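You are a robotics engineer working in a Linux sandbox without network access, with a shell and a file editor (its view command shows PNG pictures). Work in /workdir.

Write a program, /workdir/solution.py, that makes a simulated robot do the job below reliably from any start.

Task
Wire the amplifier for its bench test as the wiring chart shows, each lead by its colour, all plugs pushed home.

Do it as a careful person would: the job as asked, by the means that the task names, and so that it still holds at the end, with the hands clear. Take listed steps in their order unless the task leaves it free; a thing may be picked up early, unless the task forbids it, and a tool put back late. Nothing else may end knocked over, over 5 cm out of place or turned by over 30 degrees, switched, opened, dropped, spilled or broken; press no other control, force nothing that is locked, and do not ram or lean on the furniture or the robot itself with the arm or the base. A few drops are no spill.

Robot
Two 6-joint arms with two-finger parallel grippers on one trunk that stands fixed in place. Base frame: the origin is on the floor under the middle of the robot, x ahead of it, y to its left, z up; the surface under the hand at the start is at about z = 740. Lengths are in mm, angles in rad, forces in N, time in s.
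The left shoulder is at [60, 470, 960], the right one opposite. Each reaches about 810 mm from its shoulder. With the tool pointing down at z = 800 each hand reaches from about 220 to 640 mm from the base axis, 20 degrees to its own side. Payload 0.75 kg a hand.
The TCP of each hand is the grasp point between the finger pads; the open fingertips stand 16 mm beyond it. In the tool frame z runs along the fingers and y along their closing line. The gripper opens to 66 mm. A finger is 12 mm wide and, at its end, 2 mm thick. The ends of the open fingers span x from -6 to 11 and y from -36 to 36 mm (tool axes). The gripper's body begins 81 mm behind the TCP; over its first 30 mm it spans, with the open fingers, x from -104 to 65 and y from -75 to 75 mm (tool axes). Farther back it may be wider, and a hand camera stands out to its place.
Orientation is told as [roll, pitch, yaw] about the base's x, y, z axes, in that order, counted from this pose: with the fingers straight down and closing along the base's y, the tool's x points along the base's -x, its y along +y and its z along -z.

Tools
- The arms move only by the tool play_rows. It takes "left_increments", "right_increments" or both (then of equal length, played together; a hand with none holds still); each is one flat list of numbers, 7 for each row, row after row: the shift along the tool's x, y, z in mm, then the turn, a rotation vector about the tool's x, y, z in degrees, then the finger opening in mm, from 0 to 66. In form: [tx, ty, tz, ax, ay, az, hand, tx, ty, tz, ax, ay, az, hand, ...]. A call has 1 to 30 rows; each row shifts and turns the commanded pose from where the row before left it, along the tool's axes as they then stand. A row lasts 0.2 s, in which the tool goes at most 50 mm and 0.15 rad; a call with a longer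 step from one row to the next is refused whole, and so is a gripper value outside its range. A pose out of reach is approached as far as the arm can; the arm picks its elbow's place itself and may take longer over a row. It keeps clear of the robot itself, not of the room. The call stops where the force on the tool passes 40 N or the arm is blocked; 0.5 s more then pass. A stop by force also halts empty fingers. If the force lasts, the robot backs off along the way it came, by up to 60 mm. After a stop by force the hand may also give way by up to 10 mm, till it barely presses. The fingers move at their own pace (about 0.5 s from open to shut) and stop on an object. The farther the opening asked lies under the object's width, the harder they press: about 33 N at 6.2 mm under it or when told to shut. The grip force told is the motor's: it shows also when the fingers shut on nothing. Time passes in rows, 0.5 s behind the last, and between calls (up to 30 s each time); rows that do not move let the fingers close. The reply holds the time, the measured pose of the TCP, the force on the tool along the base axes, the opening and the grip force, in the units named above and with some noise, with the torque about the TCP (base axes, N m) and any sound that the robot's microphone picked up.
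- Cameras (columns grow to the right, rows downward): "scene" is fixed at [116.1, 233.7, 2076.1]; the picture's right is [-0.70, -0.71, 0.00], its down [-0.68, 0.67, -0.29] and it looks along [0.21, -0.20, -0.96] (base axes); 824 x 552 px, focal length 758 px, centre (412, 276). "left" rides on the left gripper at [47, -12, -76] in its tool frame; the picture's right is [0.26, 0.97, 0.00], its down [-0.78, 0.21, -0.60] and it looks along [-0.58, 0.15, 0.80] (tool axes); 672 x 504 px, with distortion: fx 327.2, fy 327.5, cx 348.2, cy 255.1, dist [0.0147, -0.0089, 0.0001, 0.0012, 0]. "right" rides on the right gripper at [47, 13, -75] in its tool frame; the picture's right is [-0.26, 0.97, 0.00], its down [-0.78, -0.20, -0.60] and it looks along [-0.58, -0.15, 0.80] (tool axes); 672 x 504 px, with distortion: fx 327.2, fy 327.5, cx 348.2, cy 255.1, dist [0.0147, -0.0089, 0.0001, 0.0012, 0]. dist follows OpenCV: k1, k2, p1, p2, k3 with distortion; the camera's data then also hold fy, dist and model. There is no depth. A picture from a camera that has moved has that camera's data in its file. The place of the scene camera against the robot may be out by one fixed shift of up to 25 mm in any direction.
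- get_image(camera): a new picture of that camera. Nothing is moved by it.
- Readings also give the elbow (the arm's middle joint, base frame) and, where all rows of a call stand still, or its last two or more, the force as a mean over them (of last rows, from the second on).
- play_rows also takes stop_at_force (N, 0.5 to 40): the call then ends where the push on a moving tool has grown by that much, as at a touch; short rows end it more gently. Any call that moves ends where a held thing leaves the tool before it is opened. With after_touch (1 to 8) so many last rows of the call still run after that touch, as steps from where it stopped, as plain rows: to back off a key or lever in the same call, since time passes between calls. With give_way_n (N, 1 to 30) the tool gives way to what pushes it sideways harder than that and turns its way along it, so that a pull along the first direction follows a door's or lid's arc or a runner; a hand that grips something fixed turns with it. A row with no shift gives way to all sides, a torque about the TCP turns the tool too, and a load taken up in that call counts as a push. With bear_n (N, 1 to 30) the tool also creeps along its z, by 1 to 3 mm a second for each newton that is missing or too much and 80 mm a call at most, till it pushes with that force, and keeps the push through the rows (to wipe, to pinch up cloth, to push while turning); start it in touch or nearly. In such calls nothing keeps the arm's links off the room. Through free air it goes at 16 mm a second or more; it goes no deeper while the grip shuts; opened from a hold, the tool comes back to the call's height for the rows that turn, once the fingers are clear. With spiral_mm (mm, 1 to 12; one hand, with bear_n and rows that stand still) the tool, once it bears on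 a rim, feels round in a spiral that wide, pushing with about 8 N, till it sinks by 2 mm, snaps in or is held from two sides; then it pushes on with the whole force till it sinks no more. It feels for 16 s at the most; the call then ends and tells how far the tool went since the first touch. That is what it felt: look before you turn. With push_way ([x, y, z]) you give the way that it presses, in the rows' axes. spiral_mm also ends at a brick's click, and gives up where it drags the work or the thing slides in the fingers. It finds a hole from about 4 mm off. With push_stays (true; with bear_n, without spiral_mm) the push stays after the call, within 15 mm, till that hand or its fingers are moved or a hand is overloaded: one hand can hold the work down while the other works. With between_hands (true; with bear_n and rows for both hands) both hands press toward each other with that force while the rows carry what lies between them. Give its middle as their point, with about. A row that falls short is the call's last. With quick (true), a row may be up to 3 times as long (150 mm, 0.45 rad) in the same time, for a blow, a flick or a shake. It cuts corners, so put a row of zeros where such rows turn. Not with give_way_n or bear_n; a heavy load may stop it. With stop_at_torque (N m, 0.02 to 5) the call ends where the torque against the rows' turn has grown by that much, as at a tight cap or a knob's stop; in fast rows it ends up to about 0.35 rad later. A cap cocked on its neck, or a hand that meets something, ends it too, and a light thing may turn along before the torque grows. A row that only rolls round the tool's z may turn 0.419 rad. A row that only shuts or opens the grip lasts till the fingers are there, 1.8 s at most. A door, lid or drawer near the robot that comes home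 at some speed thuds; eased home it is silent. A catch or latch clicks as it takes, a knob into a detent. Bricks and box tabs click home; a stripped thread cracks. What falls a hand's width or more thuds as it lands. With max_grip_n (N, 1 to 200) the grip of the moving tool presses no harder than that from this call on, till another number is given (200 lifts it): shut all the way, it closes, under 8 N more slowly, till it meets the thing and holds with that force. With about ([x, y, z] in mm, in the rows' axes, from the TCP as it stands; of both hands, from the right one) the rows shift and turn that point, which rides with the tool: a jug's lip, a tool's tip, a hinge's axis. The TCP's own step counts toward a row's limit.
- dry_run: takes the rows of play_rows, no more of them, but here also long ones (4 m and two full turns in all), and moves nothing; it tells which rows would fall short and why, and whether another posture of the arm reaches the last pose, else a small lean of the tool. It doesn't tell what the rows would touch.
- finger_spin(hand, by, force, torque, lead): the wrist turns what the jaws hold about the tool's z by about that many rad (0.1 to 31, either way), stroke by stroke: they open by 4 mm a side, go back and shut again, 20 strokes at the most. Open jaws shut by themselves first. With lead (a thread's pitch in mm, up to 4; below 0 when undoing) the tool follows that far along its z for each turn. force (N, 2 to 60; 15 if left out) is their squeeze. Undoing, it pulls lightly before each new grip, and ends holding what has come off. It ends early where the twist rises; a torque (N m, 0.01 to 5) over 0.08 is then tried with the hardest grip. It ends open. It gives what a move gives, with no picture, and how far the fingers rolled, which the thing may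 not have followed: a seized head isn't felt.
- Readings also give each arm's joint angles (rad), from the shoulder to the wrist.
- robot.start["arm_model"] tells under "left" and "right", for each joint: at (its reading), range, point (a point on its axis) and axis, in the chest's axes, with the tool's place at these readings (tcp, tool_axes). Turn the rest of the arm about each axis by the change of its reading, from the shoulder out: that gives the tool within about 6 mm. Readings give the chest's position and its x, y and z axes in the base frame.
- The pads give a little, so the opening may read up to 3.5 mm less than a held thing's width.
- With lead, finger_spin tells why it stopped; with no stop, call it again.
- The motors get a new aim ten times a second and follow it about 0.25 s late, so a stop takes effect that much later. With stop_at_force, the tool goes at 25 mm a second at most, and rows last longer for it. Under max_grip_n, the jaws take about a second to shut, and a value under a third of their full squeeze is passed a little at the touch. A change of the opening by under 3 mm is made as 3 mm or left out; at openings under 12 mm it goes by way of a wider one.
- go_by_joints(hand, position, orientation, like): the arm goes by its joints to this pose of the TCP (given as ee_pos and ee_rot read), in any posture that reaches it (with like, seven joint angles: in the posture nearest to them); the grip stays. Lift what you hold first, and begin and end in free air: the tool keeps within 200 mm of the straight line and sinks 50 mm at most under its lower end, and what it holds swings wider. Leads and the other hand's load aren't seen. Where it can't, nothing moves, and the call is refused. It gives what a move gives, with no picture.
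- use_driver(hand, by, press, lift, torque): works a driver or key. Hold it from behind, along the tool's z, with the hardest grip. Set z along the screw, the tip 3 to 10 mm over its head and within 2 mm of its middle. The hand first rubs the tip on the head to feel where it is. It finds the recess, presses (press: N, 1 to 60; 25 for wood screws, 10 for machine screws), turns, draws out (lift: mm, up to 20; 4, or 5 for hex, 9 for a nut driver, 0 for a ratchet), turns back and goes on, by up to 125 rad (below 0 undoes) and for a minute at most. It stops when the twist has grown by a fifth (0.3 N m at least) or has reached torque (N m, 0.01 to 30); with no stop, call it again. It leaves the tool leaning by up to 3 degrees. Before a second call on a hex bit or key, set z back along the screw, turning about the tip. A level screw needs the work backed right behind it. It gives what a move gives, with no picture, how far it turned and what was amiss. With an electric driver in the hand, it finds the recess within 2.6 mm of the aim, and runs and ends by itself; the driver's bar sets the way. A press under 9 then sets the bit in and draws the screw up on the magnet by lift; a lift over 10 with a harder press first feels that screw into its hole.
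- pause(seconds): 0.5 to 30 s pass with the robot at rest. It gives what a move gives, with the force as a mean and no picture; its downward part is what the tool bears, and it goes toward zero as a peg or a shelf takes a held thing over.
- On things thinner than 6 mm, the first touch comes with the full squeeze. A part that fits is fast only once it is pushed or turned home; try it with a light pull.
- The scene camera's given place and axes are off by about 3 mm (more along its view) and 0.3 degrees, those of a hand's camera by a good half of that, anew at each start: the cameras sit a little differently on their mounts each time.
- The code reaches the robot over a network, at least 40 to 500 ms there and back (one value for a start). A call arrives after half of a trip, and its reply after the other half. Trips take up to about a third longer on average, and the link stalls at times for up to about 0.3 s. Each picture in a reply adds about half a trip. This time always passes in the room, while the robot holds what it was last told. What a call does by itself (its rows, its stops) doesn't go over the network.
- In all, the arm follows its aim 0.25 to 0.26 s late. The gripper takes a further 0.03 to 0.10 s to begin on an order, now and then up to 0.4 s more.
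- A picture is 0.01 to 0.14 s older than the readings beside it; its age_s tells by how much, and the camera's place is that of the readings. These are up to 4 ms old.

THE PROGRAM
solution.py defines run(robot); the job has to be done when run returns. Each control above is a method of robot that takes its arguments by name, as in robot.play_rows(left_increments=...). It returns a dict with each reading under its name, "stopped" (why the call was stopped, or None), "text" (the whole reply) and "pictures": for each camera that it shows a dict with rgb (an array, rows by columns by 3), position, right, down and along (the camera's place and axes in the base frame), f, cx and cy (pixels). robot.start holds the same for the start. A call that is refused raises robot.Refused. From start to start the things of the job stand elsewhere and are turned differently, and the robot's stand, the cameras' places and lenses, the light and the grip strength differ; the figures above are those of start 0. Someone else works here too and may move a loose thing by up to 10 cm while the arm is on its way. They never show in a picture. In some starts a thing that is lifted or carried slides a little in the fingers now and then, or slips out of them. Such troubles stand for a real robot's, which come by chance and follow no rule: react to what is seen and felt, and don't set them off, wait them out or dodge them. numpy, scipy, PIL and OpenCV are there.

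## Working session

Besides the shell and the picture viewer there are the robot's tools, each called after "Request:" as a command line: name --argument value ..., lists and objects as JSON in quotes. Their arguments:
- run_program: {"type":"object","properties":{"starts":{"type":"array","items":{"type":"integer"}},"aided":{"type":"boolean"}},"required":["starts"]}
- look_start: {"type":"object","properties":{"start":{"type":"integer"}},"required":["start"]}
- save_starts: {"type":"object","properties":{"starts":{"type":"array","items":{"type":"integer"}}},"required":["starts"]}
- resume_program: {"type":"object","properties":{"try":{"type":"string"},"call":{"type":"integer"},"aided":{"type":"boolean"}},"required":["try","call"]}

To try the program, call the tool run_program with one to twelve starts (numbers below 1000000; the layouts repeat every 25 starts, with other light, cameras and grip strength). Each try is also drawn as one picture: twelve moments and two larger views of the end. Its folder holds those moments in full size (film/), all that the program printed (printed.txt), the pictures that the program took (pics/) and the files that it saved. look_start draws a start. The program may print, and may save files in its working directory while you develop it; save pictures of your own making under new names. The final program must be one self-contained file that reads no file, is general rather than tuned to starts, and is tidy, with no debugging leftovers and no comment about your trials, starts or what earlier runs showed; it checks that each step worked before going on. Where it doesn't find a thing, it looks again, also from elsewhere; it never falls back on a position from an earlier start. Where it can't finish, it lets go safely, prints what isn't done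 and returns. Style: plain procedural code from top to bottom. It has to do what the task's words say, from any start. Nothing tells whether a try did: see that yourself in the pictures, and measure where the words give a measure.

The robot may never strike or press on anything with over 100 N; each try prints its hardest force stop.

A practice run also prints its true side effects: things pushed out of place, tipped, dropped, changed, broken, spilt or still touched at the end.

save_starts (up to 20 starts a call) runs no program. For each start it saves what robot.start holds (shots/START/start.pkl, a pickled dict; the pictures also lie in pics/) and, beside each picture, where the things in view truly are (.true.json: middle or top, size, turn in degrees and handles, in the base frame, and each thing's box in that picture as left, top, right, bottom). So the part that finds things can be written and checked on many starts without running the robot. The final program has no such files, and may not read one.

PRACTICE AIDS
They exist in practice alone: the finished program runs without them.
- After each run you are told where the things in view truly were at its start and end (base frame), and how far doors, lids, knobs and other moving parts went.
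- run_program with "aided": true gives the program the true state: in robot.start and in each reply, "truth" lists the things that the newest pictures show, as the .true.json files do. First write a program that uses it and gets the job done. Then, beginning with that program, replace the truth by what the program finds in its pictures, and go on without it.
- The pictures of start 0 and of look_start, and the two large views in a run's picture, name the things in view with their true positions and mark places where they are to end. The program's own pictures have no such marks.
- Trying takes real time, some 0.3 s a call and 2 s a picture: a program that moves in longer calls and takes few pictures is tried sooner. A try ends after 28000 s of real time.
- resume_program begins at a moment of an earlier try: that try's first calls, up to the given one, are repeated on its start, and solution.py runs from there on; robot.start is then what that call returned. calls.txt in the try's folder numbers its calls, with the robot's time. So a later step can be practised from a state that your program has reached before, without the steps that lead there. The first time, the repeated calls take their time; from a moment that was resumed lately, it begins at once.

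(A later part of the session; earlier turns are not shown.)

View /workdir/runs/034_start132/film.png

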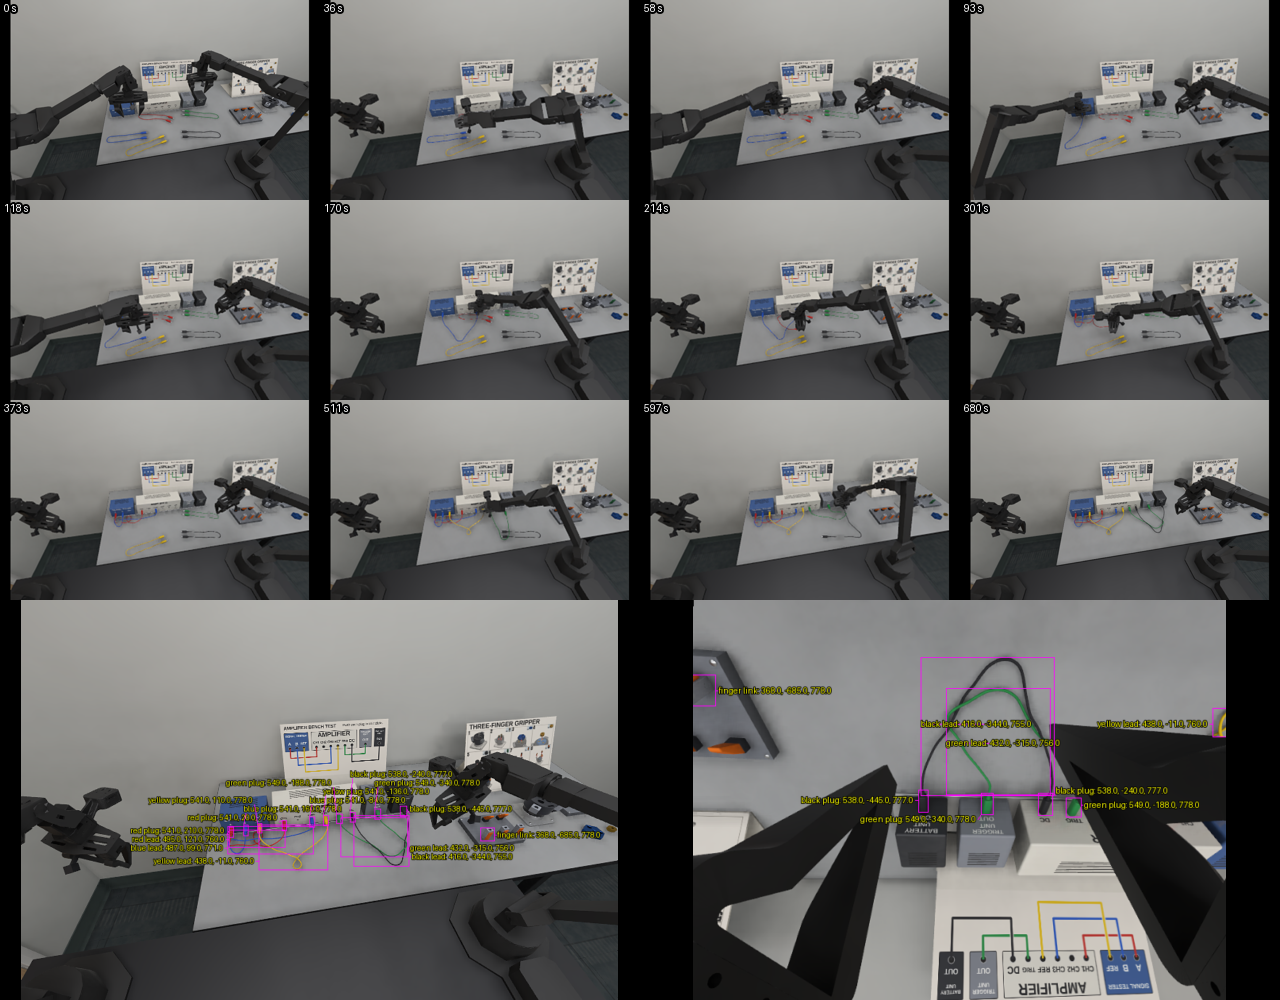

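Request:
run_program --starts '[210003,310010,410011,510013,610014,710017,810018,910019,120020,220021,320022,420023]'

```text
start 210003: the program ran to its end; ended at 691 s after 508 calls; force stops 0; side effects: none; picture: runs/035_start210003/film.png
truly, at the start (base frame, mm): red lead middle [449.0, 199.0, 743.0]; red plug middle [527.0, 85.0, 746.0], turned 37.0 degrees; red plug middle [493.0, 68.0, 746.0], turned -163.0 degrees; blue lead middle [368.0, 58.0, 743.0]; blue plug middle [468.0, -37.0, 746.0], turned 45.0 degrees; blue plug middle [438.0, -61.0, 746.0], turned 45.0 degrees; yellow lead middle [310.0, 139.0, 744.0]; yellow plug middle [306.0, 1.0, 746.0], turned 170.0 degrees; yellow plug middle [272.0, 7.0, 746.0], turned 129.0 degrees; green lead middle [504.0, -310.0, 743.0]; green plug middle [491.0, -165.0, 747.0], turned 19.0 degrees; green plug middle [454.0, -173.0, 747.0], turned -174.0 degrees; black lead middle [312.0, -290.0, 743.0]; black plug middle [346.0, -158.0, 746.0], turned 3.0 degrees; black plug middle [308.0, -154.0, 746.0], turned 163.0 degrees
truly, at the end (base frame, mm): red lead middle [432.0, 166.0, 756.0]; red plug middle [541.0, 70.0, 778.0], turned 93.0 degrees; red plug middle [541.0, 260.0, 778.0], turned -95.0 degrees; blue lead middle [422.0, 88.0, 756.0]; blue plug middle [541.0, 210.0, 778.0], turned -95.0 degrees; blue plug middle [541.0, -35.0, 778.0], turned -92.0 degrees; yellow lead middle [421.0, 37.0, 759.0]; yellow plug middle [541.0, 160.0, 778.0], turned 102.0 degrees; yellow plug middle [541.0, -87.0, 778.0], turned -88.0 degrees; green lead middle [421.0, -218.0, 756.0]; green plug middle [549.0, -138.0, 778.0], turned -101.0 degrees; green plug middle [549.0, -290.0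, 778.0], turned -90.0 degrees; black lead middle [416.0, -294.0, 757.0]; black plug middle [538.0, -395.0, 777.0], turned -83.0 degrees; black plug middle [539.0, -190.0, 778.0], turned -90.0 degrees; finger link middle [368.0, -635.0, 778.0], turned 90.0 degrees
the fingers didn't close on the red plug alone
All ten plugs are home.

start 310010: the program ran to its end; ended at 736 s after 527 calls; force stops 0; side effects: none; picture: runs/035_start310010/film.png
truly, at the start (base frame, mm): red lead middle [534.0, 159.0, 743.0]; red plug middle [534.0, 18.0, 746.0], turned 140.0 degrees; red plug middle [503.0, 39.0, 746.0], turned 137.0 degrees; blue lead middle [377.0, 191.0, 743.0]; blue plug middle [417.0, 58.0, 746.0], turned 179.0 degrees; blue plug middle [379.0, 52.0, 746.0], turned 18.0 degrees; yellow lead middle [311.0, 47.0, 743.0]; yellow plug middle [368.0, -79.0, 746.0], turned 26.0 degrees; yellow plug middle [332.0, -89.0, 746.0], turned 26.0 degrees; green lead middle [510.0, -301.0, 743.0]; green plug middle [520.0, -156.0, 747.0], turned 10.0 degrees; green plug middle [482.0, -158.0, 747.0], turned 177.0 degrees; black lead middle [423.0, -351.0, 743.0]; black plug middle [371.0, -225.0, 746.0], turned 40.0 degrees; black plug middle [339.0, -244.0, 746.0], turned -160.0 degrees
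truly, at the end (base frame, mm): red lead middle [434.0, 114.0, 758.0]; red plug middle [541.0, 20.0, 778.0], turned 90.0 degrees; red plug middle [541.0, 210.0, 778.0], turned -152.0 degrees; blue lead middle [421.0, 37.0, 756.0]; blue plug middle [540.0, 160.0, 778.0], turned -149.0 degrees; blue plug middle [541.0, -84.0, 778.0], turned -89.0 degrees; yellow lead middle [438.0, -12.0, 762.0]; yellow plug middle [541.0, -136.0, 778.0], turned -90.0 degrees; yellow plug middle [541.0, 110.0, 778.0], turned 85.0 degrees; green lead middle [473.0, -316.0, 757.0]; green plug middle [549.0, -188.0, 778.0], turned 97.0 degrees; green plug middle [549.0, -340.0, 778.0], turned -89.0 degrees; black lead middle [416.0, -349.0, 755.0]; black plug middle [538.0, -445.0, 778.0], turned -96.0 degrees; black plug middle [539.0, -240.0, 777.0], turned -25.0 degrees; finger link middle [368.0, -685.0, 778.0], turned 90.0 degrees
All ten plugs are home.

start 410011: the program ran to its end; ended at 641 s after 491 calls; force stops 0; side effects: none; picture: runs/035_start410011/film.png
truly, at the start (base frame, mm): red lead middle [517.0, 189.0, 743.0]; red plug middle [526.0, 52.0, 746.0], turned 6.0 degrees; red plug middle [488.0, 55.0, 746.0], turned 166.0 degrees; blue lead middle [412.0, 107.0, 743.0]; blue plug middle [429.0, -30.0, 746.0], turned 169.0 degrees; blue plug middle [391.0, -29.0, 746.0], turned 8.0 degrees; yellow lead middle [280.0, 143.0, 743.0]; yellow plug middle [326.0, 13.0, 746.0], turned 21.0 degrees; yellow plug middle [289.0, 6.0, 746.0], turned 21.0 degrees; green lead middle [506.0, -326.0, 743.0]; green plug middle [462.0, -185.0, 747.0], turned 41.0 degrees; green plug middle [430.0, -206.0, 747.0], turned -153.0 degrees; black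 lead middle [397.0, -241.0, 743.0]; black plug middle [438.0, -109.0, 746.0], turned 15.0 degrees; black plug middle [401.0, -113.0, 746.0], turned 177.0 degrees
truly, at the end (base frame, mm): red lead middle [428.0, 114.0, 756.0]; red plug middle [541.0, 20.0, 778.0], turned 90.0 degrees; red plug middle [541.0, 210.0, 778.0], turned 93.0 degrees; blue lead middle [440.0, 37.0, 759.0]; blue plug middle [541.0, -84.0, 778.0], turned -87.0 degrees; blue plug middle [541.0, 160.0, 778.0], turned -133.0 degrees; yellow lead middle [421.0, -12.0, 758.0]; yellow plug middle [541.0, 110.0, 778.0], turned 97.0 degrees; yellow plug middle [541.0, -136.0, 778.0], turned -97.0 degrees; green lead middle [429.0, -275.0, 756.0]; green plug middle [549.0, -188.0, 778.0], turned 90.0 degrees; green plug middle [549.0, -340.0, 778.0], turned -89.0 degrees; black lead middle [435.0, -339.0, 754.0]; black plug middle [539.0, -240.0, 778.0], turned -88.0 degrees; black plug middle [539.0, -445.0, 778.0], turned -90.0 degrees; finger link middle [368.0, -685.0, 778.0], turned 90.0 degrees
All ten plugs are home.

start 510013: the program ran to its end; ended at 820 s after 532 calls; force stops 0; side effects: none; picture: runs/035_start510013/film.png
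truly, at the start (base frame, mm): red lead middle [482.0, 172.0, 743.0]; red plug middle [482.0, 34.0, 746.0], turned 2.0 degrees; red plug middle [444.0, 39.0, 746.0], turned 162.0 degrees; blue lead middle [342.0, 184.0, 743.0]; blue plug middle [400.0, 58.0, 746.0], turned -173.0 degrees; blue plug middle [364.0, 47.0, 746.0], turned 26.0 degrees; yellow lead middle [256.0, 44.0, 742.0]; yellow plug middle [350.0, -56.0, 746.0], turned -153.0 degrees; yellow plug middle [319.0, -78.0, 746.0], turned -153.0 degrees; green lead middle [520.0, -286.0, 744.0]; green plug middle [508.0, -140.0, 747.0], turned 32.0 degrees; green plug middle [474.0, -156.0, 747.0], turned -161.0 degrees; black lead middle [408.0, -291.0, 743.0]; black plug middle [390.0, -156.0, 746.0], turned 25.0 degrees; black plug middle [354.0, -166.0, 746.0], turned -175.0 degrees
truly, at the end (base frame, mm): red lead middle [430.0, 117.0, 755.0]; red plug middle [541.0, 20.0, 778.0], turned 89.0 degrees; red plug middle [541.0, 210.0, 778.0], turned -95.0 degrees; blue lead middle [421.0, 38.0, 757.0]; blue plug middle [541.0, 160.0, 778.0], turned -101.0 degrees; blue plug middle [541.0, -84.0, 778.0], turned -89.0 degrees; yellow lead middle [421.0, -13.0, 759.0]; yellow plug middle [541.0, 110.0, 778.0], turned 90.0 degrees; yellow plug middle [541.0, -137.0, 778.0], turned -88.0 degrees; green lead middle [458.0, -312.0, 755.0]; green plug middle [549.0, -188.0, 778.0], turned -20.0 degrees; green plug middle [549.0, -340.0, 778.0], turned -90.0 degrees; black lead middle [423.0, -357.0, 756.0]; black plug middle [539.0, -445.0, 778.0], turned -90.0 degrees; black plug middle [539.0, -240.0, 778.0], turned -81.0 degrees; finger link middle [368.0, -685.0, 778.0], turned 90.0 degrees
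All ten plugs are home.

start 610014: the program ran to its end; ended at 846 s after 529 calls; force stops 0; side effects: none; picture: runs/035_start610014/film.png
truly, at the start (base frame, mm): red lead middle [514.0, 153.0, 744.0]; red plug middle [494.0, 15.0, 746.0], turned 143.0 degrees; red plug middle [460.0, 31.0, 746.0], turned 145.0 degrees; blue lead middle [476.0, 76.0, 743.0]; blue plug middle [437.0, -56.0, 746.0], turned 146.0 degrees; blue plug middle [402.0, -41.0, 746.0], turned -15.0 degrees; yellow lead middle [284.0, 150.0, 743.0]; yellow plug middle [319.0, 16.0, 746.0], turned 17.0 degrees; yellow plug middle [281.0, 12.0, 746.0], turned 17.0 degrees; green lead middle [397.0, -352.0, 743.0]; green plug middle [424.0, -208.0, 747.0], turned 3.0 degrees; green plug middle [386.0, -206.0, 747.0], turned 171.0 degrees; black lead middle [291.0, -346.0, 743.0]; black plug middle [313.0, -211.0, 746.0], turned 9.0 degrees; black plug middle [275.0, -211.0, 746.0], turned 168.0 degrees
truly, at the end (base frame, mm): red lead middle [503.0, 151.0, 758.0]; red plug middle [541.0, 210.0, 778.0], turned -104.0 degrees; red plug middle [541.0, 20.0, 778.0], turned 89.0 degrees; blue lead middle [495.0, 74.0, 757.0]; blue plug middle [541.0, -85.0, 778.0], turned -89.0 degrees; blue plug middle [541.0, 160.0, 778.0], turned -91.0 degrees; yellow lead middle [421.0, -12.0, 758.0]; yellow plug middle [540.0, 110.0, 778.0], turned 90.0 degrees; yellow plug middle [541.0, -136.0, 778.0], turned -105.0 degrees; green lead middle [411.0, -266.0, 755.0]; green plug middle [549.0, -340.0, 778.0], turned -88.0 degrees; green plug middle [549.0, -188.0, 778.0], turned -38.0 degrees; black lead middle [416.0, -344.0, 758.0]; black plug middle [539.0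, -445.0, 778.0], turned -89.0 degrees; black plug middle [539.0, -240.0, 778.0], turned -89.0 degrees; finger link middle [368.0, -685.0, 778.0], turned 90.0 degrees
All ten plugs are home.

start 710017: the program ran to its end; ended at 868 s after 629 calls; force stops 0; side effects: none; picture: runs/035_start710017/film.png
truly, at the start (base frame, mm): red lead middle [511.0, 18.0, 743.0]; red plug middle [538.0, -119.0, 746.0], turned 4.0 degrees; red plug middle [500.0, -116.0, 746.0], turned 165.0 degrees; blue lead middle [419.0, 21.0, 743.0]; blue plug middle [435.0, -116.0, 746.0], turned 169.0 degrees; blue plug middle [397.0, -115.0, 746.0], turned 8.0 degrees; yellow lead middle [314.0, 63.0, 743.0]; yellow plug middle [347.0, -72.0, 746.0], turned 16.0 degrees; yellow plug middle [309.0, -75.0, 746.0], turned 15.0 degrees; green lead middle [382.0, -327.0, 745.0]; green plug middle [479.0, -220.0, 747.0], turned -29.0 degrees; green plug middle [448.0, -198.0, 747.0], turned 138.0 degrees; black lead middle [458.0, -425.0, 743.0]; black plug middle [391.0, -306.0, 746.0], turned 48.0 degrees; black plug middle [361.0, -330.0, 746.0], turned -153.0 degrees
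truly, at the end (base frame, mm): red lead middle [502.0, 134.0, 754.0]; red plug middle [541.0, 20.0, 778.0], turned 89.0 degrees; red plug middle [541.0, 210.0, 778.0], turned 96.0 degrees; blue lead middle [466.0, 68.0, 762.0]; blue plug middle [541.0, -84.0, 778.0], turned -90.0 degrees; blue plug middle [541.0, 160.0, 778.0], turned -92.0 degrees; yellow lead middle [440.0, -13.0, 759.0]; yellow plug middle [541.0, -137.0, 778.0], turned -83.0 degrees; yellow plug middle [541.0, 110.0, 778.0], turned 89.0 degrees; green lead middle [443.0, -325.0, 758.0]; green plug middle [549.0, -340.0, 778.0], turned -89.0 degrees; green plug middle [549.0, -188.0, 778.0], turned 17.0 degrees; black lead middle [416.0, -343.0, 755.0]; black plug middle [538.0, -445.0, 778.0], turned -96.0 degrees; black plug middle [539.0, -240.0, 778.0], turned -89.0 degrees; finger link middle [368.0, -685.0, 778.0], turned 90.0 degrees
the black plug doesn't go into DC
All ten plugs are home.

start 810018: the program ran to its end; ended at 651 s after 472 calls; force stops 1, the hardest at 40 N; side effects: none; picture: runs/035_start810018/film.png
truly, at the start (base frame, mm): red lead middle [381.0, 35.0, 743.0]; red plug middle [470.0, -69.0, 746.0], turned -156.0 degrees; red plug middle [439.0, -91.0, 746.0], turned -156.0 degrees; blue lead middle [368.0, 130.0, 743.0]; blue plug middle [401.0, -3.0, 747.0], turned -140.0 degrees; blue plug middle [363.0, -10.0, 746.0], turned 18.0 degrees; yellow lead middle [268.0, 209.0, 743.0]; yellow plug middle [313.0, 79.0, 746.0], turned 25.0 degrees; yellow plug middle [275.0, 71.0, 746.0], turned 26.0 degrees; green lead middle [407.0, -316.0, 745.0]; green plug middle [506.0, -208.0, 747.0], turned -29.0 degrees; green plug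 middle [474.0, -187.0, 747.0], turned -27.0 degrees; black lead middle [376.0, -327.0, 743.0]; black plug middle [335.0, -198.0, 746.0], turned 34.0 degrees; black plug middle [301.0, -214.0, 746.0], turned -165.0 degrees; wiring chart middle [753.0, -153.0, 891.0], turned -94.0 degrees
truly, at the end (base frame, mm): red lead middle [444.0, 147.0, 756.0]; red plug middle [541.0, 70.0, 778.0], turned 93.0 degrees; red plug middle [541.0, 260.0, 778.0], turned -92.0 degrees; blue lead middle [440.0, 92.0, 759.0]; blue plug middle [540.0, -34.0, 778.0], turned 89.0 degrees; blue plug middle [541.0, 210.0, 778.0], turned -100.0 degrees; yellow lead middle [421.0, 37.0, 759.0]; yellow plug middle [541.0, 160.0, 778.0], turned -109.0 degrees; yellow plug middle [541.0, -87.0, 778.0], turned -88.0 degrees; green lead middle [438.0, -252.0, 759.0]; green plug middle [549.0, -138.0, 778.0], turned 37.0 degrees; green plug middle [549.0, -290.0, 778.0], turned -90.0 degrees; black lead middle [437.0, -299.0, 758.0]; black plug middle [538.0, -191.0, 779.0], turned 108.0 degrees; black plug middle [538.0, -395.0, 777.0], turned -82.0 degrees; finger link middle [368.0, -635.0, 778.0], turned 90.0 degrees
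stopped in row 2 (left hand): the force on the tool passed its limit at 40 N (the readings are from after the stop); the commanded pose is now the measured one
All ten plugs are home.

start 910019: the program ran to its end; ended at 775 s after 527 calls; force stops 0; side effects: none; picture: runs/035_start910019/film.png
truly, at the start (base frame, mm): red lead middle [451.0, 183.0, 743.0]; red plug middle [523.0, 65.0, 746.0], turned 34.0 degrees; red plug middle [488.0, 50.0, 746.0], turned 30.0 degrees; blue lead middle [355.0, 24.0, 746.0]; blue plug middle [397.0, -106.0, 746.0], turned 178.0 degrees; blue plug middle [359.0, -111.0, 746.0], turned 18.0 degrees; yellow lead middle [374.0, 157.0, 743.0]; yellow plug middle [330.0, 27.0, 746.0], turned -19.0 degrees; yellow plug middle [295.0, 42.0, 746.0], turned -18.0 degrees; green lead middle [525.0, -311.0, 744.0]; green plug middle [509.0, -166.0, 747.0], turned 39.0 degrees; green plug middle [477.0, -187.0, 747.0], turned -153.0 degrees; black lead middle [406.0, -412.0, 743.0]; black plug middle [357.0, -285.0, 746.0], turned 39.0 degrees; black plug middle [324.0, -304.0, 746.0], turned -161.0 degrees
truly, at the end (base frame, mm): red lead middle [443.0, 103.0, 758.0]; red plug middle [541.0, 20.0, 778.0], turned 90.0 degrees; red plug middle [541.0, 210.0, 778.0], turned -92.0 degrees; blue lead middle [448.0, 38.0, 759.0]; blue plug middle [541.0, -84.0, 778.0], turned -90.0 degrees; blue plug middle [541.0, 160.0, 778.0], turned -91.0 degrees; yellow lead middle [436.0, -1.0, 759.0]; yellow plug middle [541.0, -136.0, 778.0], turned -89.0 degrees; yellow plug middle [541.0, 110.0, 778.0], turned -96.0 degrees; green lead middle [434.0, -290.0, 754.0]; green plug middle [549.0, -188.0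, 778.0], turned -68.0 degrees; green plug middle [549.0, -340.0, 778.0], turned -89.0 degrees; black lead middle [415.0, -345.0, 757.0]; black plug middle [539.0, -445.0, 778.0], turned -90.0 degrees; black plug middle [539.0, -240.0, 778.0], turned -85.0 degrees; finger link middle [368.0, -685.0, 778.0], turned 90.0 degrees
All ten plugs are home.

start 120020: the program ran to its end; ended at 703 s after 518 calls; force stops 0; side effects: none; picture: runs/035_start120020/film.png
truly, at the start (base frame, mm): red lead middle [427.0, 167.0, 743.0]; red plug middle [452.0, 31.0, 746.0], turned 11.0 degrees; red plug middle [416.0, 31.0, 746.0], turned 167.0 degrees; blue lead middle [388.0, 144.0, 744.0]; blue plug middle [372.0, 7.0, 746.0], turned -1.0 degrees; blue plug middle [336.0, 17.0, 746.0], turned -7.0 degrees; yellow lead middle [313.0, 132.0, 743.0]; yellow plug middle [291.0, -5.0, 746.0], turned -7.0 degrees; yellow plug middle [255.0, 7.0, 746.0], turned -7.0 degrees; green lead middle [327.0, -219.0, 743.0]; green plug middle [416.0, -103.0, 747.0], turned -21.0 degrees; green plug middle [383.0, -84.0, 747.0], turned 145.0 degrees; black lead middle [340.0, -281.0, 744.0]; black plug middle [329.0, -145.0, 747.0], turned -27.0 degrees; black plug middle [293.0, -153.0, 746.0], turned -178.0 degrees; wiring chart middle [701.0, -90.0, 891.0], turned -87.0 degrees
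truly, at the end (base frame, mm): red lead middle [445.0, 198.0, 756.0]; red plug middle [491.0, 70.0, 778.0], turned 90.0 degrees; red plug middle [491.0, 260.0, 778.0], turned -94.0 degrees; blue lead middle [394.0, 88.0, 757.0]; blue plug middle [491.0, -34.0, 778.0], turned 89.0 degrees; blue plug middle [491.0, 210.0, 778.0], turned -94.0 degrees; yellow lead middle [371.0, 37.0, 757.0]; yellow plug middle [491.0, 160.0, 778.0], turned 99.0 degrees; yellow plug middle [491.0, -86.0, 778.0], turned -96.0 degrees; green lead middle [360.0, -216.0, 756.0]; green plug middle [499.0, -290.0, 778.0], turned -88.0 degrees; green plug middle [499.0, -138.0, 778.0], turned 75.0 degrees; black lead middle [394.0, -302.0, 759.0]; black plug middle [489.0, -190.0, 778.0], turned -85.0 degrees; black plug middle [488.0, -395.0, 778.0], turned -87.0 degrees; finger link middle [318.0, -635.0, 778.0], turned 90.0 degrees
All ten plugs are home.

start 220021: the program ran to its end; ended at 861 s after 483 calls; force stops 0; side effects: none; picture: runs/035_start220021/film.png
truly, at the start (base frame, mm): red lead middle [520.0, 179.0, 744.0]; red plug middle [525.0, 41.0, 746.0], turned -3.0 degrees; red plug middle [488.0, 50.0, 746.0], turned 156.0 degrees; blue lead middle [428.0, 218.0, 743.0]; blue plug middle [392.0, 84.0, 746.0], turned 147.0 degrees; blue plug middle [357.0, 99.0, 746.0], turned -14.0 degrees; yellow lead middle [310.0, 62.0, 743.0]; yellow plug middle [342.0, -75.0, 746.0], turned 8.0 degrees; yellow plug middle [304.0, -74.0, 746.0], turned 8.0 degrees; green lead middle [343.0, -220.0, 743.0]; green plug middle [437.0, -108.0, 747.0], turned -26.0 degrees; green plug middle [405.0, -88.0, 747.0], turned 141.0 degrees; black lead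 middle [471.0, -356.0, 743.0]; black plug middle [484.0, -220.0, 746.0], turned 12.0 degrees; black plug middle [446.0, -222.0, 746.0], turned 172.0 degrees
truly, at the end (base frame, mm): red lead middle [437.0, 170.0, 759.0]; red plug middle [541.0, 70.0, 778.0], turned 90.0 degrees; red plug middle [541.0, 260.0, 778.0], turned -90.0 degrees; blue lead middle [438.0, 88.0, 758.0]; blue plug middle [541.0, -33.0, 778.0], turned 89.0 degrees; blue plug middle [541.0, 210.0, 778.0], turned 115.0 degrees; yellow lead middle [440.0, 38.0, 759.0]; yellow plug middle [541.0, -86.0, 778.0], turned -92.0 degrees; yellow plug middle [541.0, 160.0, 778.0], turned -130.0 degrees; green lead middle [410.0, -216.0, 757.0]; green plug middle [549.0, -290.0, 778.0], turned -88.0 degrees; green plug middle [549.0, -138.0, 778.0], turned -156.0 degrees; black lead middle [432.0, -293.0, 759.0]; black plug middle [539.0, -190.0, 779.0], turned 115.0 degrees; black plug middle [539.0, -395.0, 778.0], turned -88.0 degrees; finger link middle [369.0, -635.0, 778.0], turned 90.0 degrees
All ten plugs are home.

start 320022: the program ran to its end; ended at 680 s after 464 calls; force stops 0; side effects: none; picture: runs/035_start320022/film.png
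truly, at the start (base frame, mm): red lead middle [442.0, 79.0, 743.0]; red plug middle [473.0, -56.0, 746.0], turned 18.0 degrees; red plug middle [435.0, -59.0, 747.0], turned -51.0 degrees; blue lead middle [438.0, -88.0, 743.0]; blue plug middle [475.0, -221.0, 746.0], turned 171.0 degrees; blue plug middle [437.0, -226.0, 746.0], turned 17.0 degrees; yellow lead middle [252.0, -18.0, 743.0]; yellow plug middle [293.0, -150.0, 746.0], turned 19.0 degrees; yellow plug middle [256.0, -156.0, 746.0], turned 20.0 degrees; green lead middle [496.0, -463.0, 743.0]; green plug middle [471.0, -319.0, 747.0], turned 24.0 degrees; green plug middle [435.0, -330.0, 747.0], turned -169.0 degrees; black lead middle [407.0, -374.0, 743.0]; black plug middle [374.0, -242.0, 746.0], turned 32.0 degrees; black plug middle [339.0, -256.0, 746.0], turned -168.0 degrees; wiring chart middle [761.0, -226.0, 891.0], turned -89.0 degrees
truly, at the end (base frame, mm): red lead middle [463.0, 106.0, 772.0]; red plug middle [541.0, 160.0, 778.0], turned -93.0 degrees; red plug middle [541.0, -30.0, 778.0], turned 90.0 degrees; blue lead middle [501.0, 18.0, 758.0]; blue plug middle [541.0, -135.0, 778.0], turned -88.0 degrees; blue plug middle [541.0, 110.0, 778.0], turned 37.0 degrees; yellow lead middle [421.0, -62.0, 758.0]; yellow plug middle [541.0, 60.0, 778.0], turned 90.0 degrees; yellow plug middle [541.0, -186.0, 778.0], turned -103.0 degrees; green lead middle [420.0, -345.0, 757.0]; green plug middle [549.0, -390.0, 778.0], turned -88.0 degrees; green plug middle [549.0, -238.0, 778.0], turned -51.0 degrees; black lead middle [415.0, -390.0, 756.0]; black plug middle [539.0, -495.0, 778.0], turned 90.0 degrees; black plug middle [538.0, -291.0, 777.0], turned -82.0 degrees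; finger link middle [368.0, -735.0, 778.0], turned 90.0 degrees
All ten plugs are home.

start 420023: the program ran to its end; ended at 663 s after 478 calls; force stops 0; side effects: none; picture: runs/035_start420023/film.png
truly, at the start (base frame, mm): red lead middle [474.0, 102.0, 743.0]; red plug middle [480.0, -36.0, 746.0], turned 5.0 degrees; red plug middle [442.0, -33.0, 746.0], turned 165.0 degrees; blue lead middle [337.0, 114.0, 743.0]; blue plug middle [379.0, -18.0, 746.0], turned -180.0 degrees; blue plug middle [342.0, -24.0, 746.0], turned 20.0 degrees; yellow lead middle [440.0, 21.0, 743.0]; yellow plug middle [421.0, -115.0, 746.0], turned -8.0 degrees; yellow plug middle [385.0, -103.0, 746.0], turned -8.0 degrees; green lead middle [417.0, -380.0, 744.0]; green plug middle [497.0, -254.0, 747.0], turned 150.0 degrees; green plug middle [460.0, -244.0, 747.0], turned 155.0 degrees; black lead middle [346.0, -313.0, 744.0]; black plug middle [326.0, -180.0, 746.0], turned 22.0 degrees; black plug middle [289.0, -189.0, 746.0], turned 25.0 degrees
truly, at the end (base frame, mm): red lead middle [431.0, 21.0, 760.0]; red plug middle [541.0, 160.0, 778.0], turned 106.0 degrees; red plug middle [541.0, -30.0, 778.0], turned 90.0 degrees; blue lead middle [438.0, -7.0, 761.0]; blue plug middle [541.0, -134.0, 778.0], turned -92.0 degrees; blue plug middle [541.0, 110.0, 778.0], turned 94.0 degrees; yellow lead middle [446.0, -60.0, 758.0]; yellow plug middle [541.0, -186.0, 778.0], turned 142.0 degrees; yellow plug middle [541.0, 60.0, 778.0], turned 88.0 degrees; green lead middle [425.0, -319.0, 754.0]; green plug middle [549.0, -238.0, 778.0], turned -88.0 degrees; green plug middle [549.0, -390.0, 778.0], turned -89.0 degrees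; black lead middle [417.0, -398.0, 754.0]; black plug middle [539.0, -495.0, 778.0], turned 88.0 degrees; black plug middle [539.0, -290.0, 777.0], turned -80.0 degrees; fingertip middle [444.0, -735.0, 774.0], turned 90.0 degrees
All ten plugs are home.
```

```bash
cd /workdir && ls runs/035_start810018; head -5 runs/035_start810018/calls.txt | cut -c1-300; grep -n -i "stop\|thud\|slid\|slip\|left the\|drop" runs/03[45]_*/calls.txt | cut -c1-260 | head -20; cat dev/pv.py
```

```text
calls.txt
film
film.png
pics
printed.txt
solution.py
1 1.1 s go_by_joints
2 3.0 s play_rows
3 3.8 s go_by_joints
4 6.1 s play_rows
5 6.2 s get_image
import sys,glob,cv2,numpy as np
d=sys.argv[1]; lo,hi=map(int,sys.argv[2].split('-')); out=sys.argv[3]; sc=float(sys.argv[4]) if len(sys.argv)>4 else .6
ims=[]
for f in sorted(glob.glob(f'runs/{d}/pics/*.png')):
    n=f.split('/')[-1]
    if lo<=int(n[:3])<=hi and 'scene' not in n:
        im=cv2.resize(cv2.imread(f)[::-1,::-1],None,fx=sc,fy=sc,interpolation=cv2.INTER_AREA)
        cv2.putText(im,n,(5,18),0,.6,(0,255,255),2); ims.append(im)
c=4 if sc<=.6 else 3
while len(ims)%c: ims.append(0*ims[0])
cv2.imwrite(out,np.vstack([np.hstack(ims[i:i+c]) for i in range(0,len(ims),c)]))
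```

```bash
cd /workdir && for r in 035_start810018 035_start710017 035_start210003; do echo $r; ls runs/$r/pics/*.png | sed 's/.*\///; s/.png//; s/_left/l/; s/_right/r/' | tr '\n' ' '; echo; done; grep -n "go_by" runs/035_start810018/calls.txt | tr '\n' ';'; cat runs/035_start810018/pics/0*_left.json | head -c 600
```

```text
035_start810018
000l 000r 000_scene 006l 008l 011l 013l 016l 018l 022r 025r 027r 030r 032r 035r 037r 040r 042r 046l 049l 051l 055r 059l 063l 070l 076l 100l 104r 107l 111l 118l 124l 144l 146l 148l 153r 157l 160l 166l 172l 194r 198l 200l 203l 210l 215l 237r 239r 241r 244r 251r 256r 282r 284r 286r 289r 296r 301r 328r 331r 333r 336r 342r 348r 365r 367r 369r 372r 378r 384r 403l 405l 407l 410l 416l 421l 446r 449l 451l 454l 469r 472l 475r 478r 485r 490r 513l 515l 518r 520r 
035_start710017
000l 000r 000_scene 006l 008l 011l 013l 016l 018l 022r 025r 027r 030r 032r 035r 037r 040r 042r 046l 049l 051l 055r 058r 061r 081l 084l 086l 090r 094l 097l 104l 110l 133l 136r 138r 141r 143r 146r 165l 167l 169l 172l 179l 185l 206l 210r 213l 216l 223l 228l 250r 252r 254r 258r 272r 274r 276r 279r 285r 291r 315r 317r 319r 322r 329r 334r 362r 364r 367r 370r 376r 381r 407l 410l 412l 415l 421l 426l 448r 451l 455r 458r 465r 470r 490r 492r 494r 496r 499r 506r 511r 535r 537r 539r 542r 548r 553r 577r 582r 612r 614r 616r 619r 621r 624r 637r 639r 641r 645r 651r 657r 674l 677l 680r 682r 
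035_start210003
000l 000r 000_scene 006l 008l 011l 013l 016l 018l 022r 025r 027r 030r 032r 035r 037r 040r 042r 046l 049l 051l 054l 056l 060l 067l 073l 096l 099l 101l 104l 107l 119l 121l 124l 126l 129l 136l 142l 163l 165l 168l 171l 177l 183l 209r 213l 216r 219r 226r 231r 251r 253r 255r 258r 265r 270r 297r 299r 301r 305r 321r 323r 325r 328r 335r 340r 367r 371l 374r 377r 383r 389r 407r 410r 412r 415r 421r 426r 446l 448l 451l 454l 460l 465l 485r 488l 491r 495r 508r 511l 515r 518r 524r 529r 551l 553l 556r 558r 
1:1 1.1 s go_by_joints;3:3 3.8 s go_by_joints;117:117 165.5 s go_by_joints;125:125 177.0 s go_by_joints;{"position": [283.5, 115.2, 1076.4], "right": [-0.2556, 0.9668, 0.0108], "down": [0.7799, 0.1995, 0.5933], "along": [0.5713, 0.1601, -0.8049], "f": 327.2, "cx": 348.2, "cy": 255.1, "fy": 327.5, "dist": [0.0147, -0.0089, 0.0001, 0.0012, 0], "model": "radial", "age_s": 0.047}{"position": [245.7, 46.3, 974.9], "right": [-0.1939, 0.9658, -0.1721], "down": [0.1828, 0.2079, 0.9609], "along": [0.9638, 0.1548, -0.2168], "f": 327.2, "cx": 348.2, "cy": 255.1, "fy": 327.5, "dist": [0.0147, -0.0089, 0.0001, 0.0012, 0], "model": "radial", "age_s": 0.026}{"position": [286.3, 189.7, 946.7], "right": [-0.2348
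```

View /workdir/runs/035_start810018/film.png

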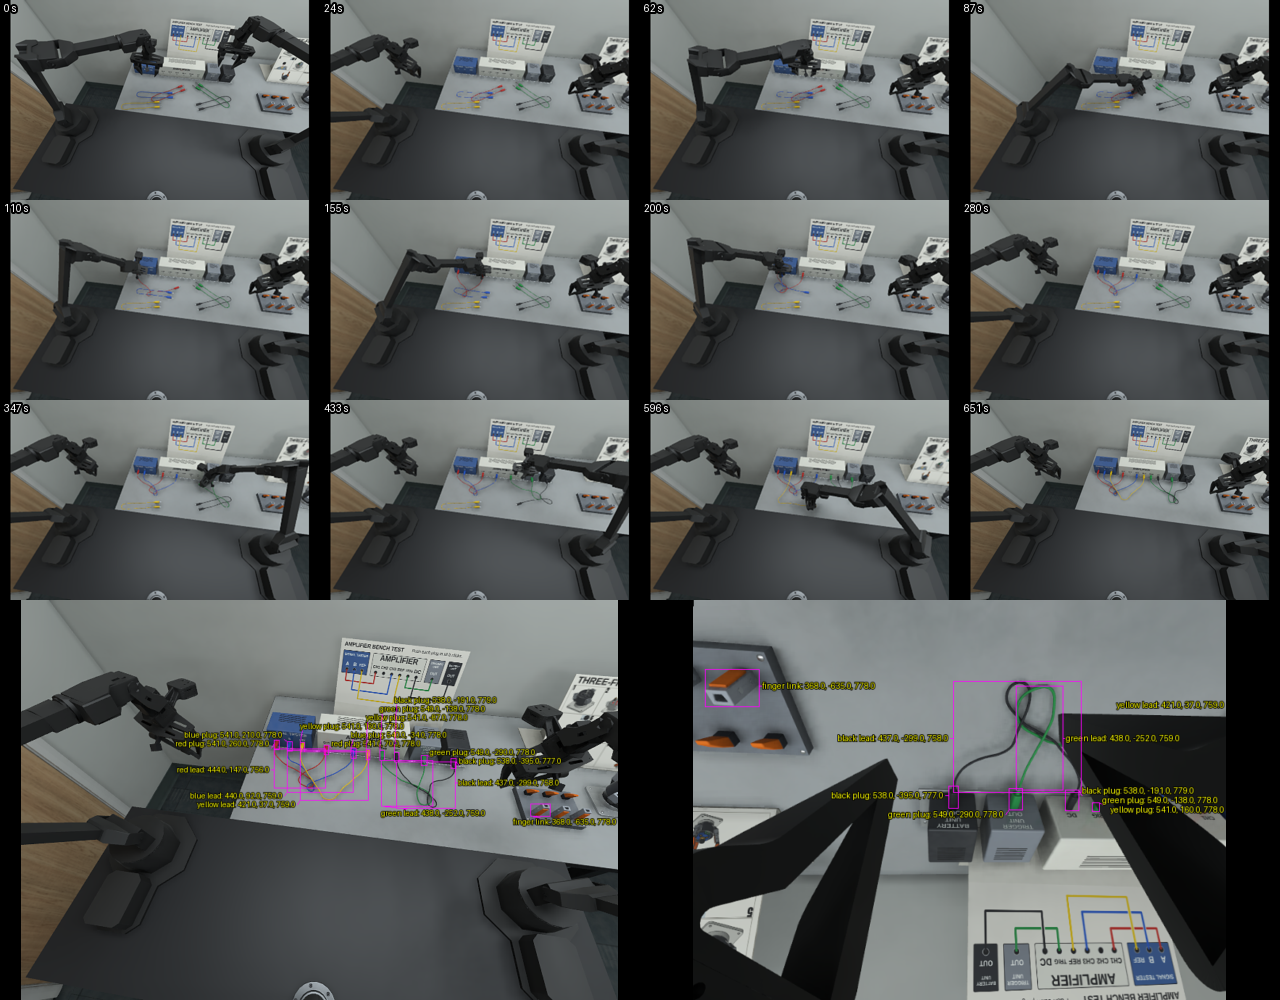

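```bash
cd /workdir && python3 dev/pv.py 035_start810018 111-157 v/a.png 0.6; python3 dev/pv.py 035_start710017 535-677 v/b.png 0.6; python3 dev/pv.py 035_start210003 99-142 v/c.png 0.6; sed -n 108,126p runs/035_start810018/calls.txt | tr '\n' ';'
```

```text
108 155.2 s play_rows;109 156.3 s play_rows;110 157.3 s play_rows;111 158.4 s play_rows;112 159.5 s play_rows;113 160.5 s play_rows;114 161.7 s play_rows;115 163.1 s play_rows;116 164.6 s play_rows;117 165.5 s go_by_joints;118 166.7 s play_rows;119 166.9 s get_image;120 169.1 s play_rows;121 169.2 s get_image;122 172.6 s play_rows;123 172.7 s get_image;124 176.2 s play_rows;125 177.0 s go_by_joints;126 179.7 s play_rows;
```

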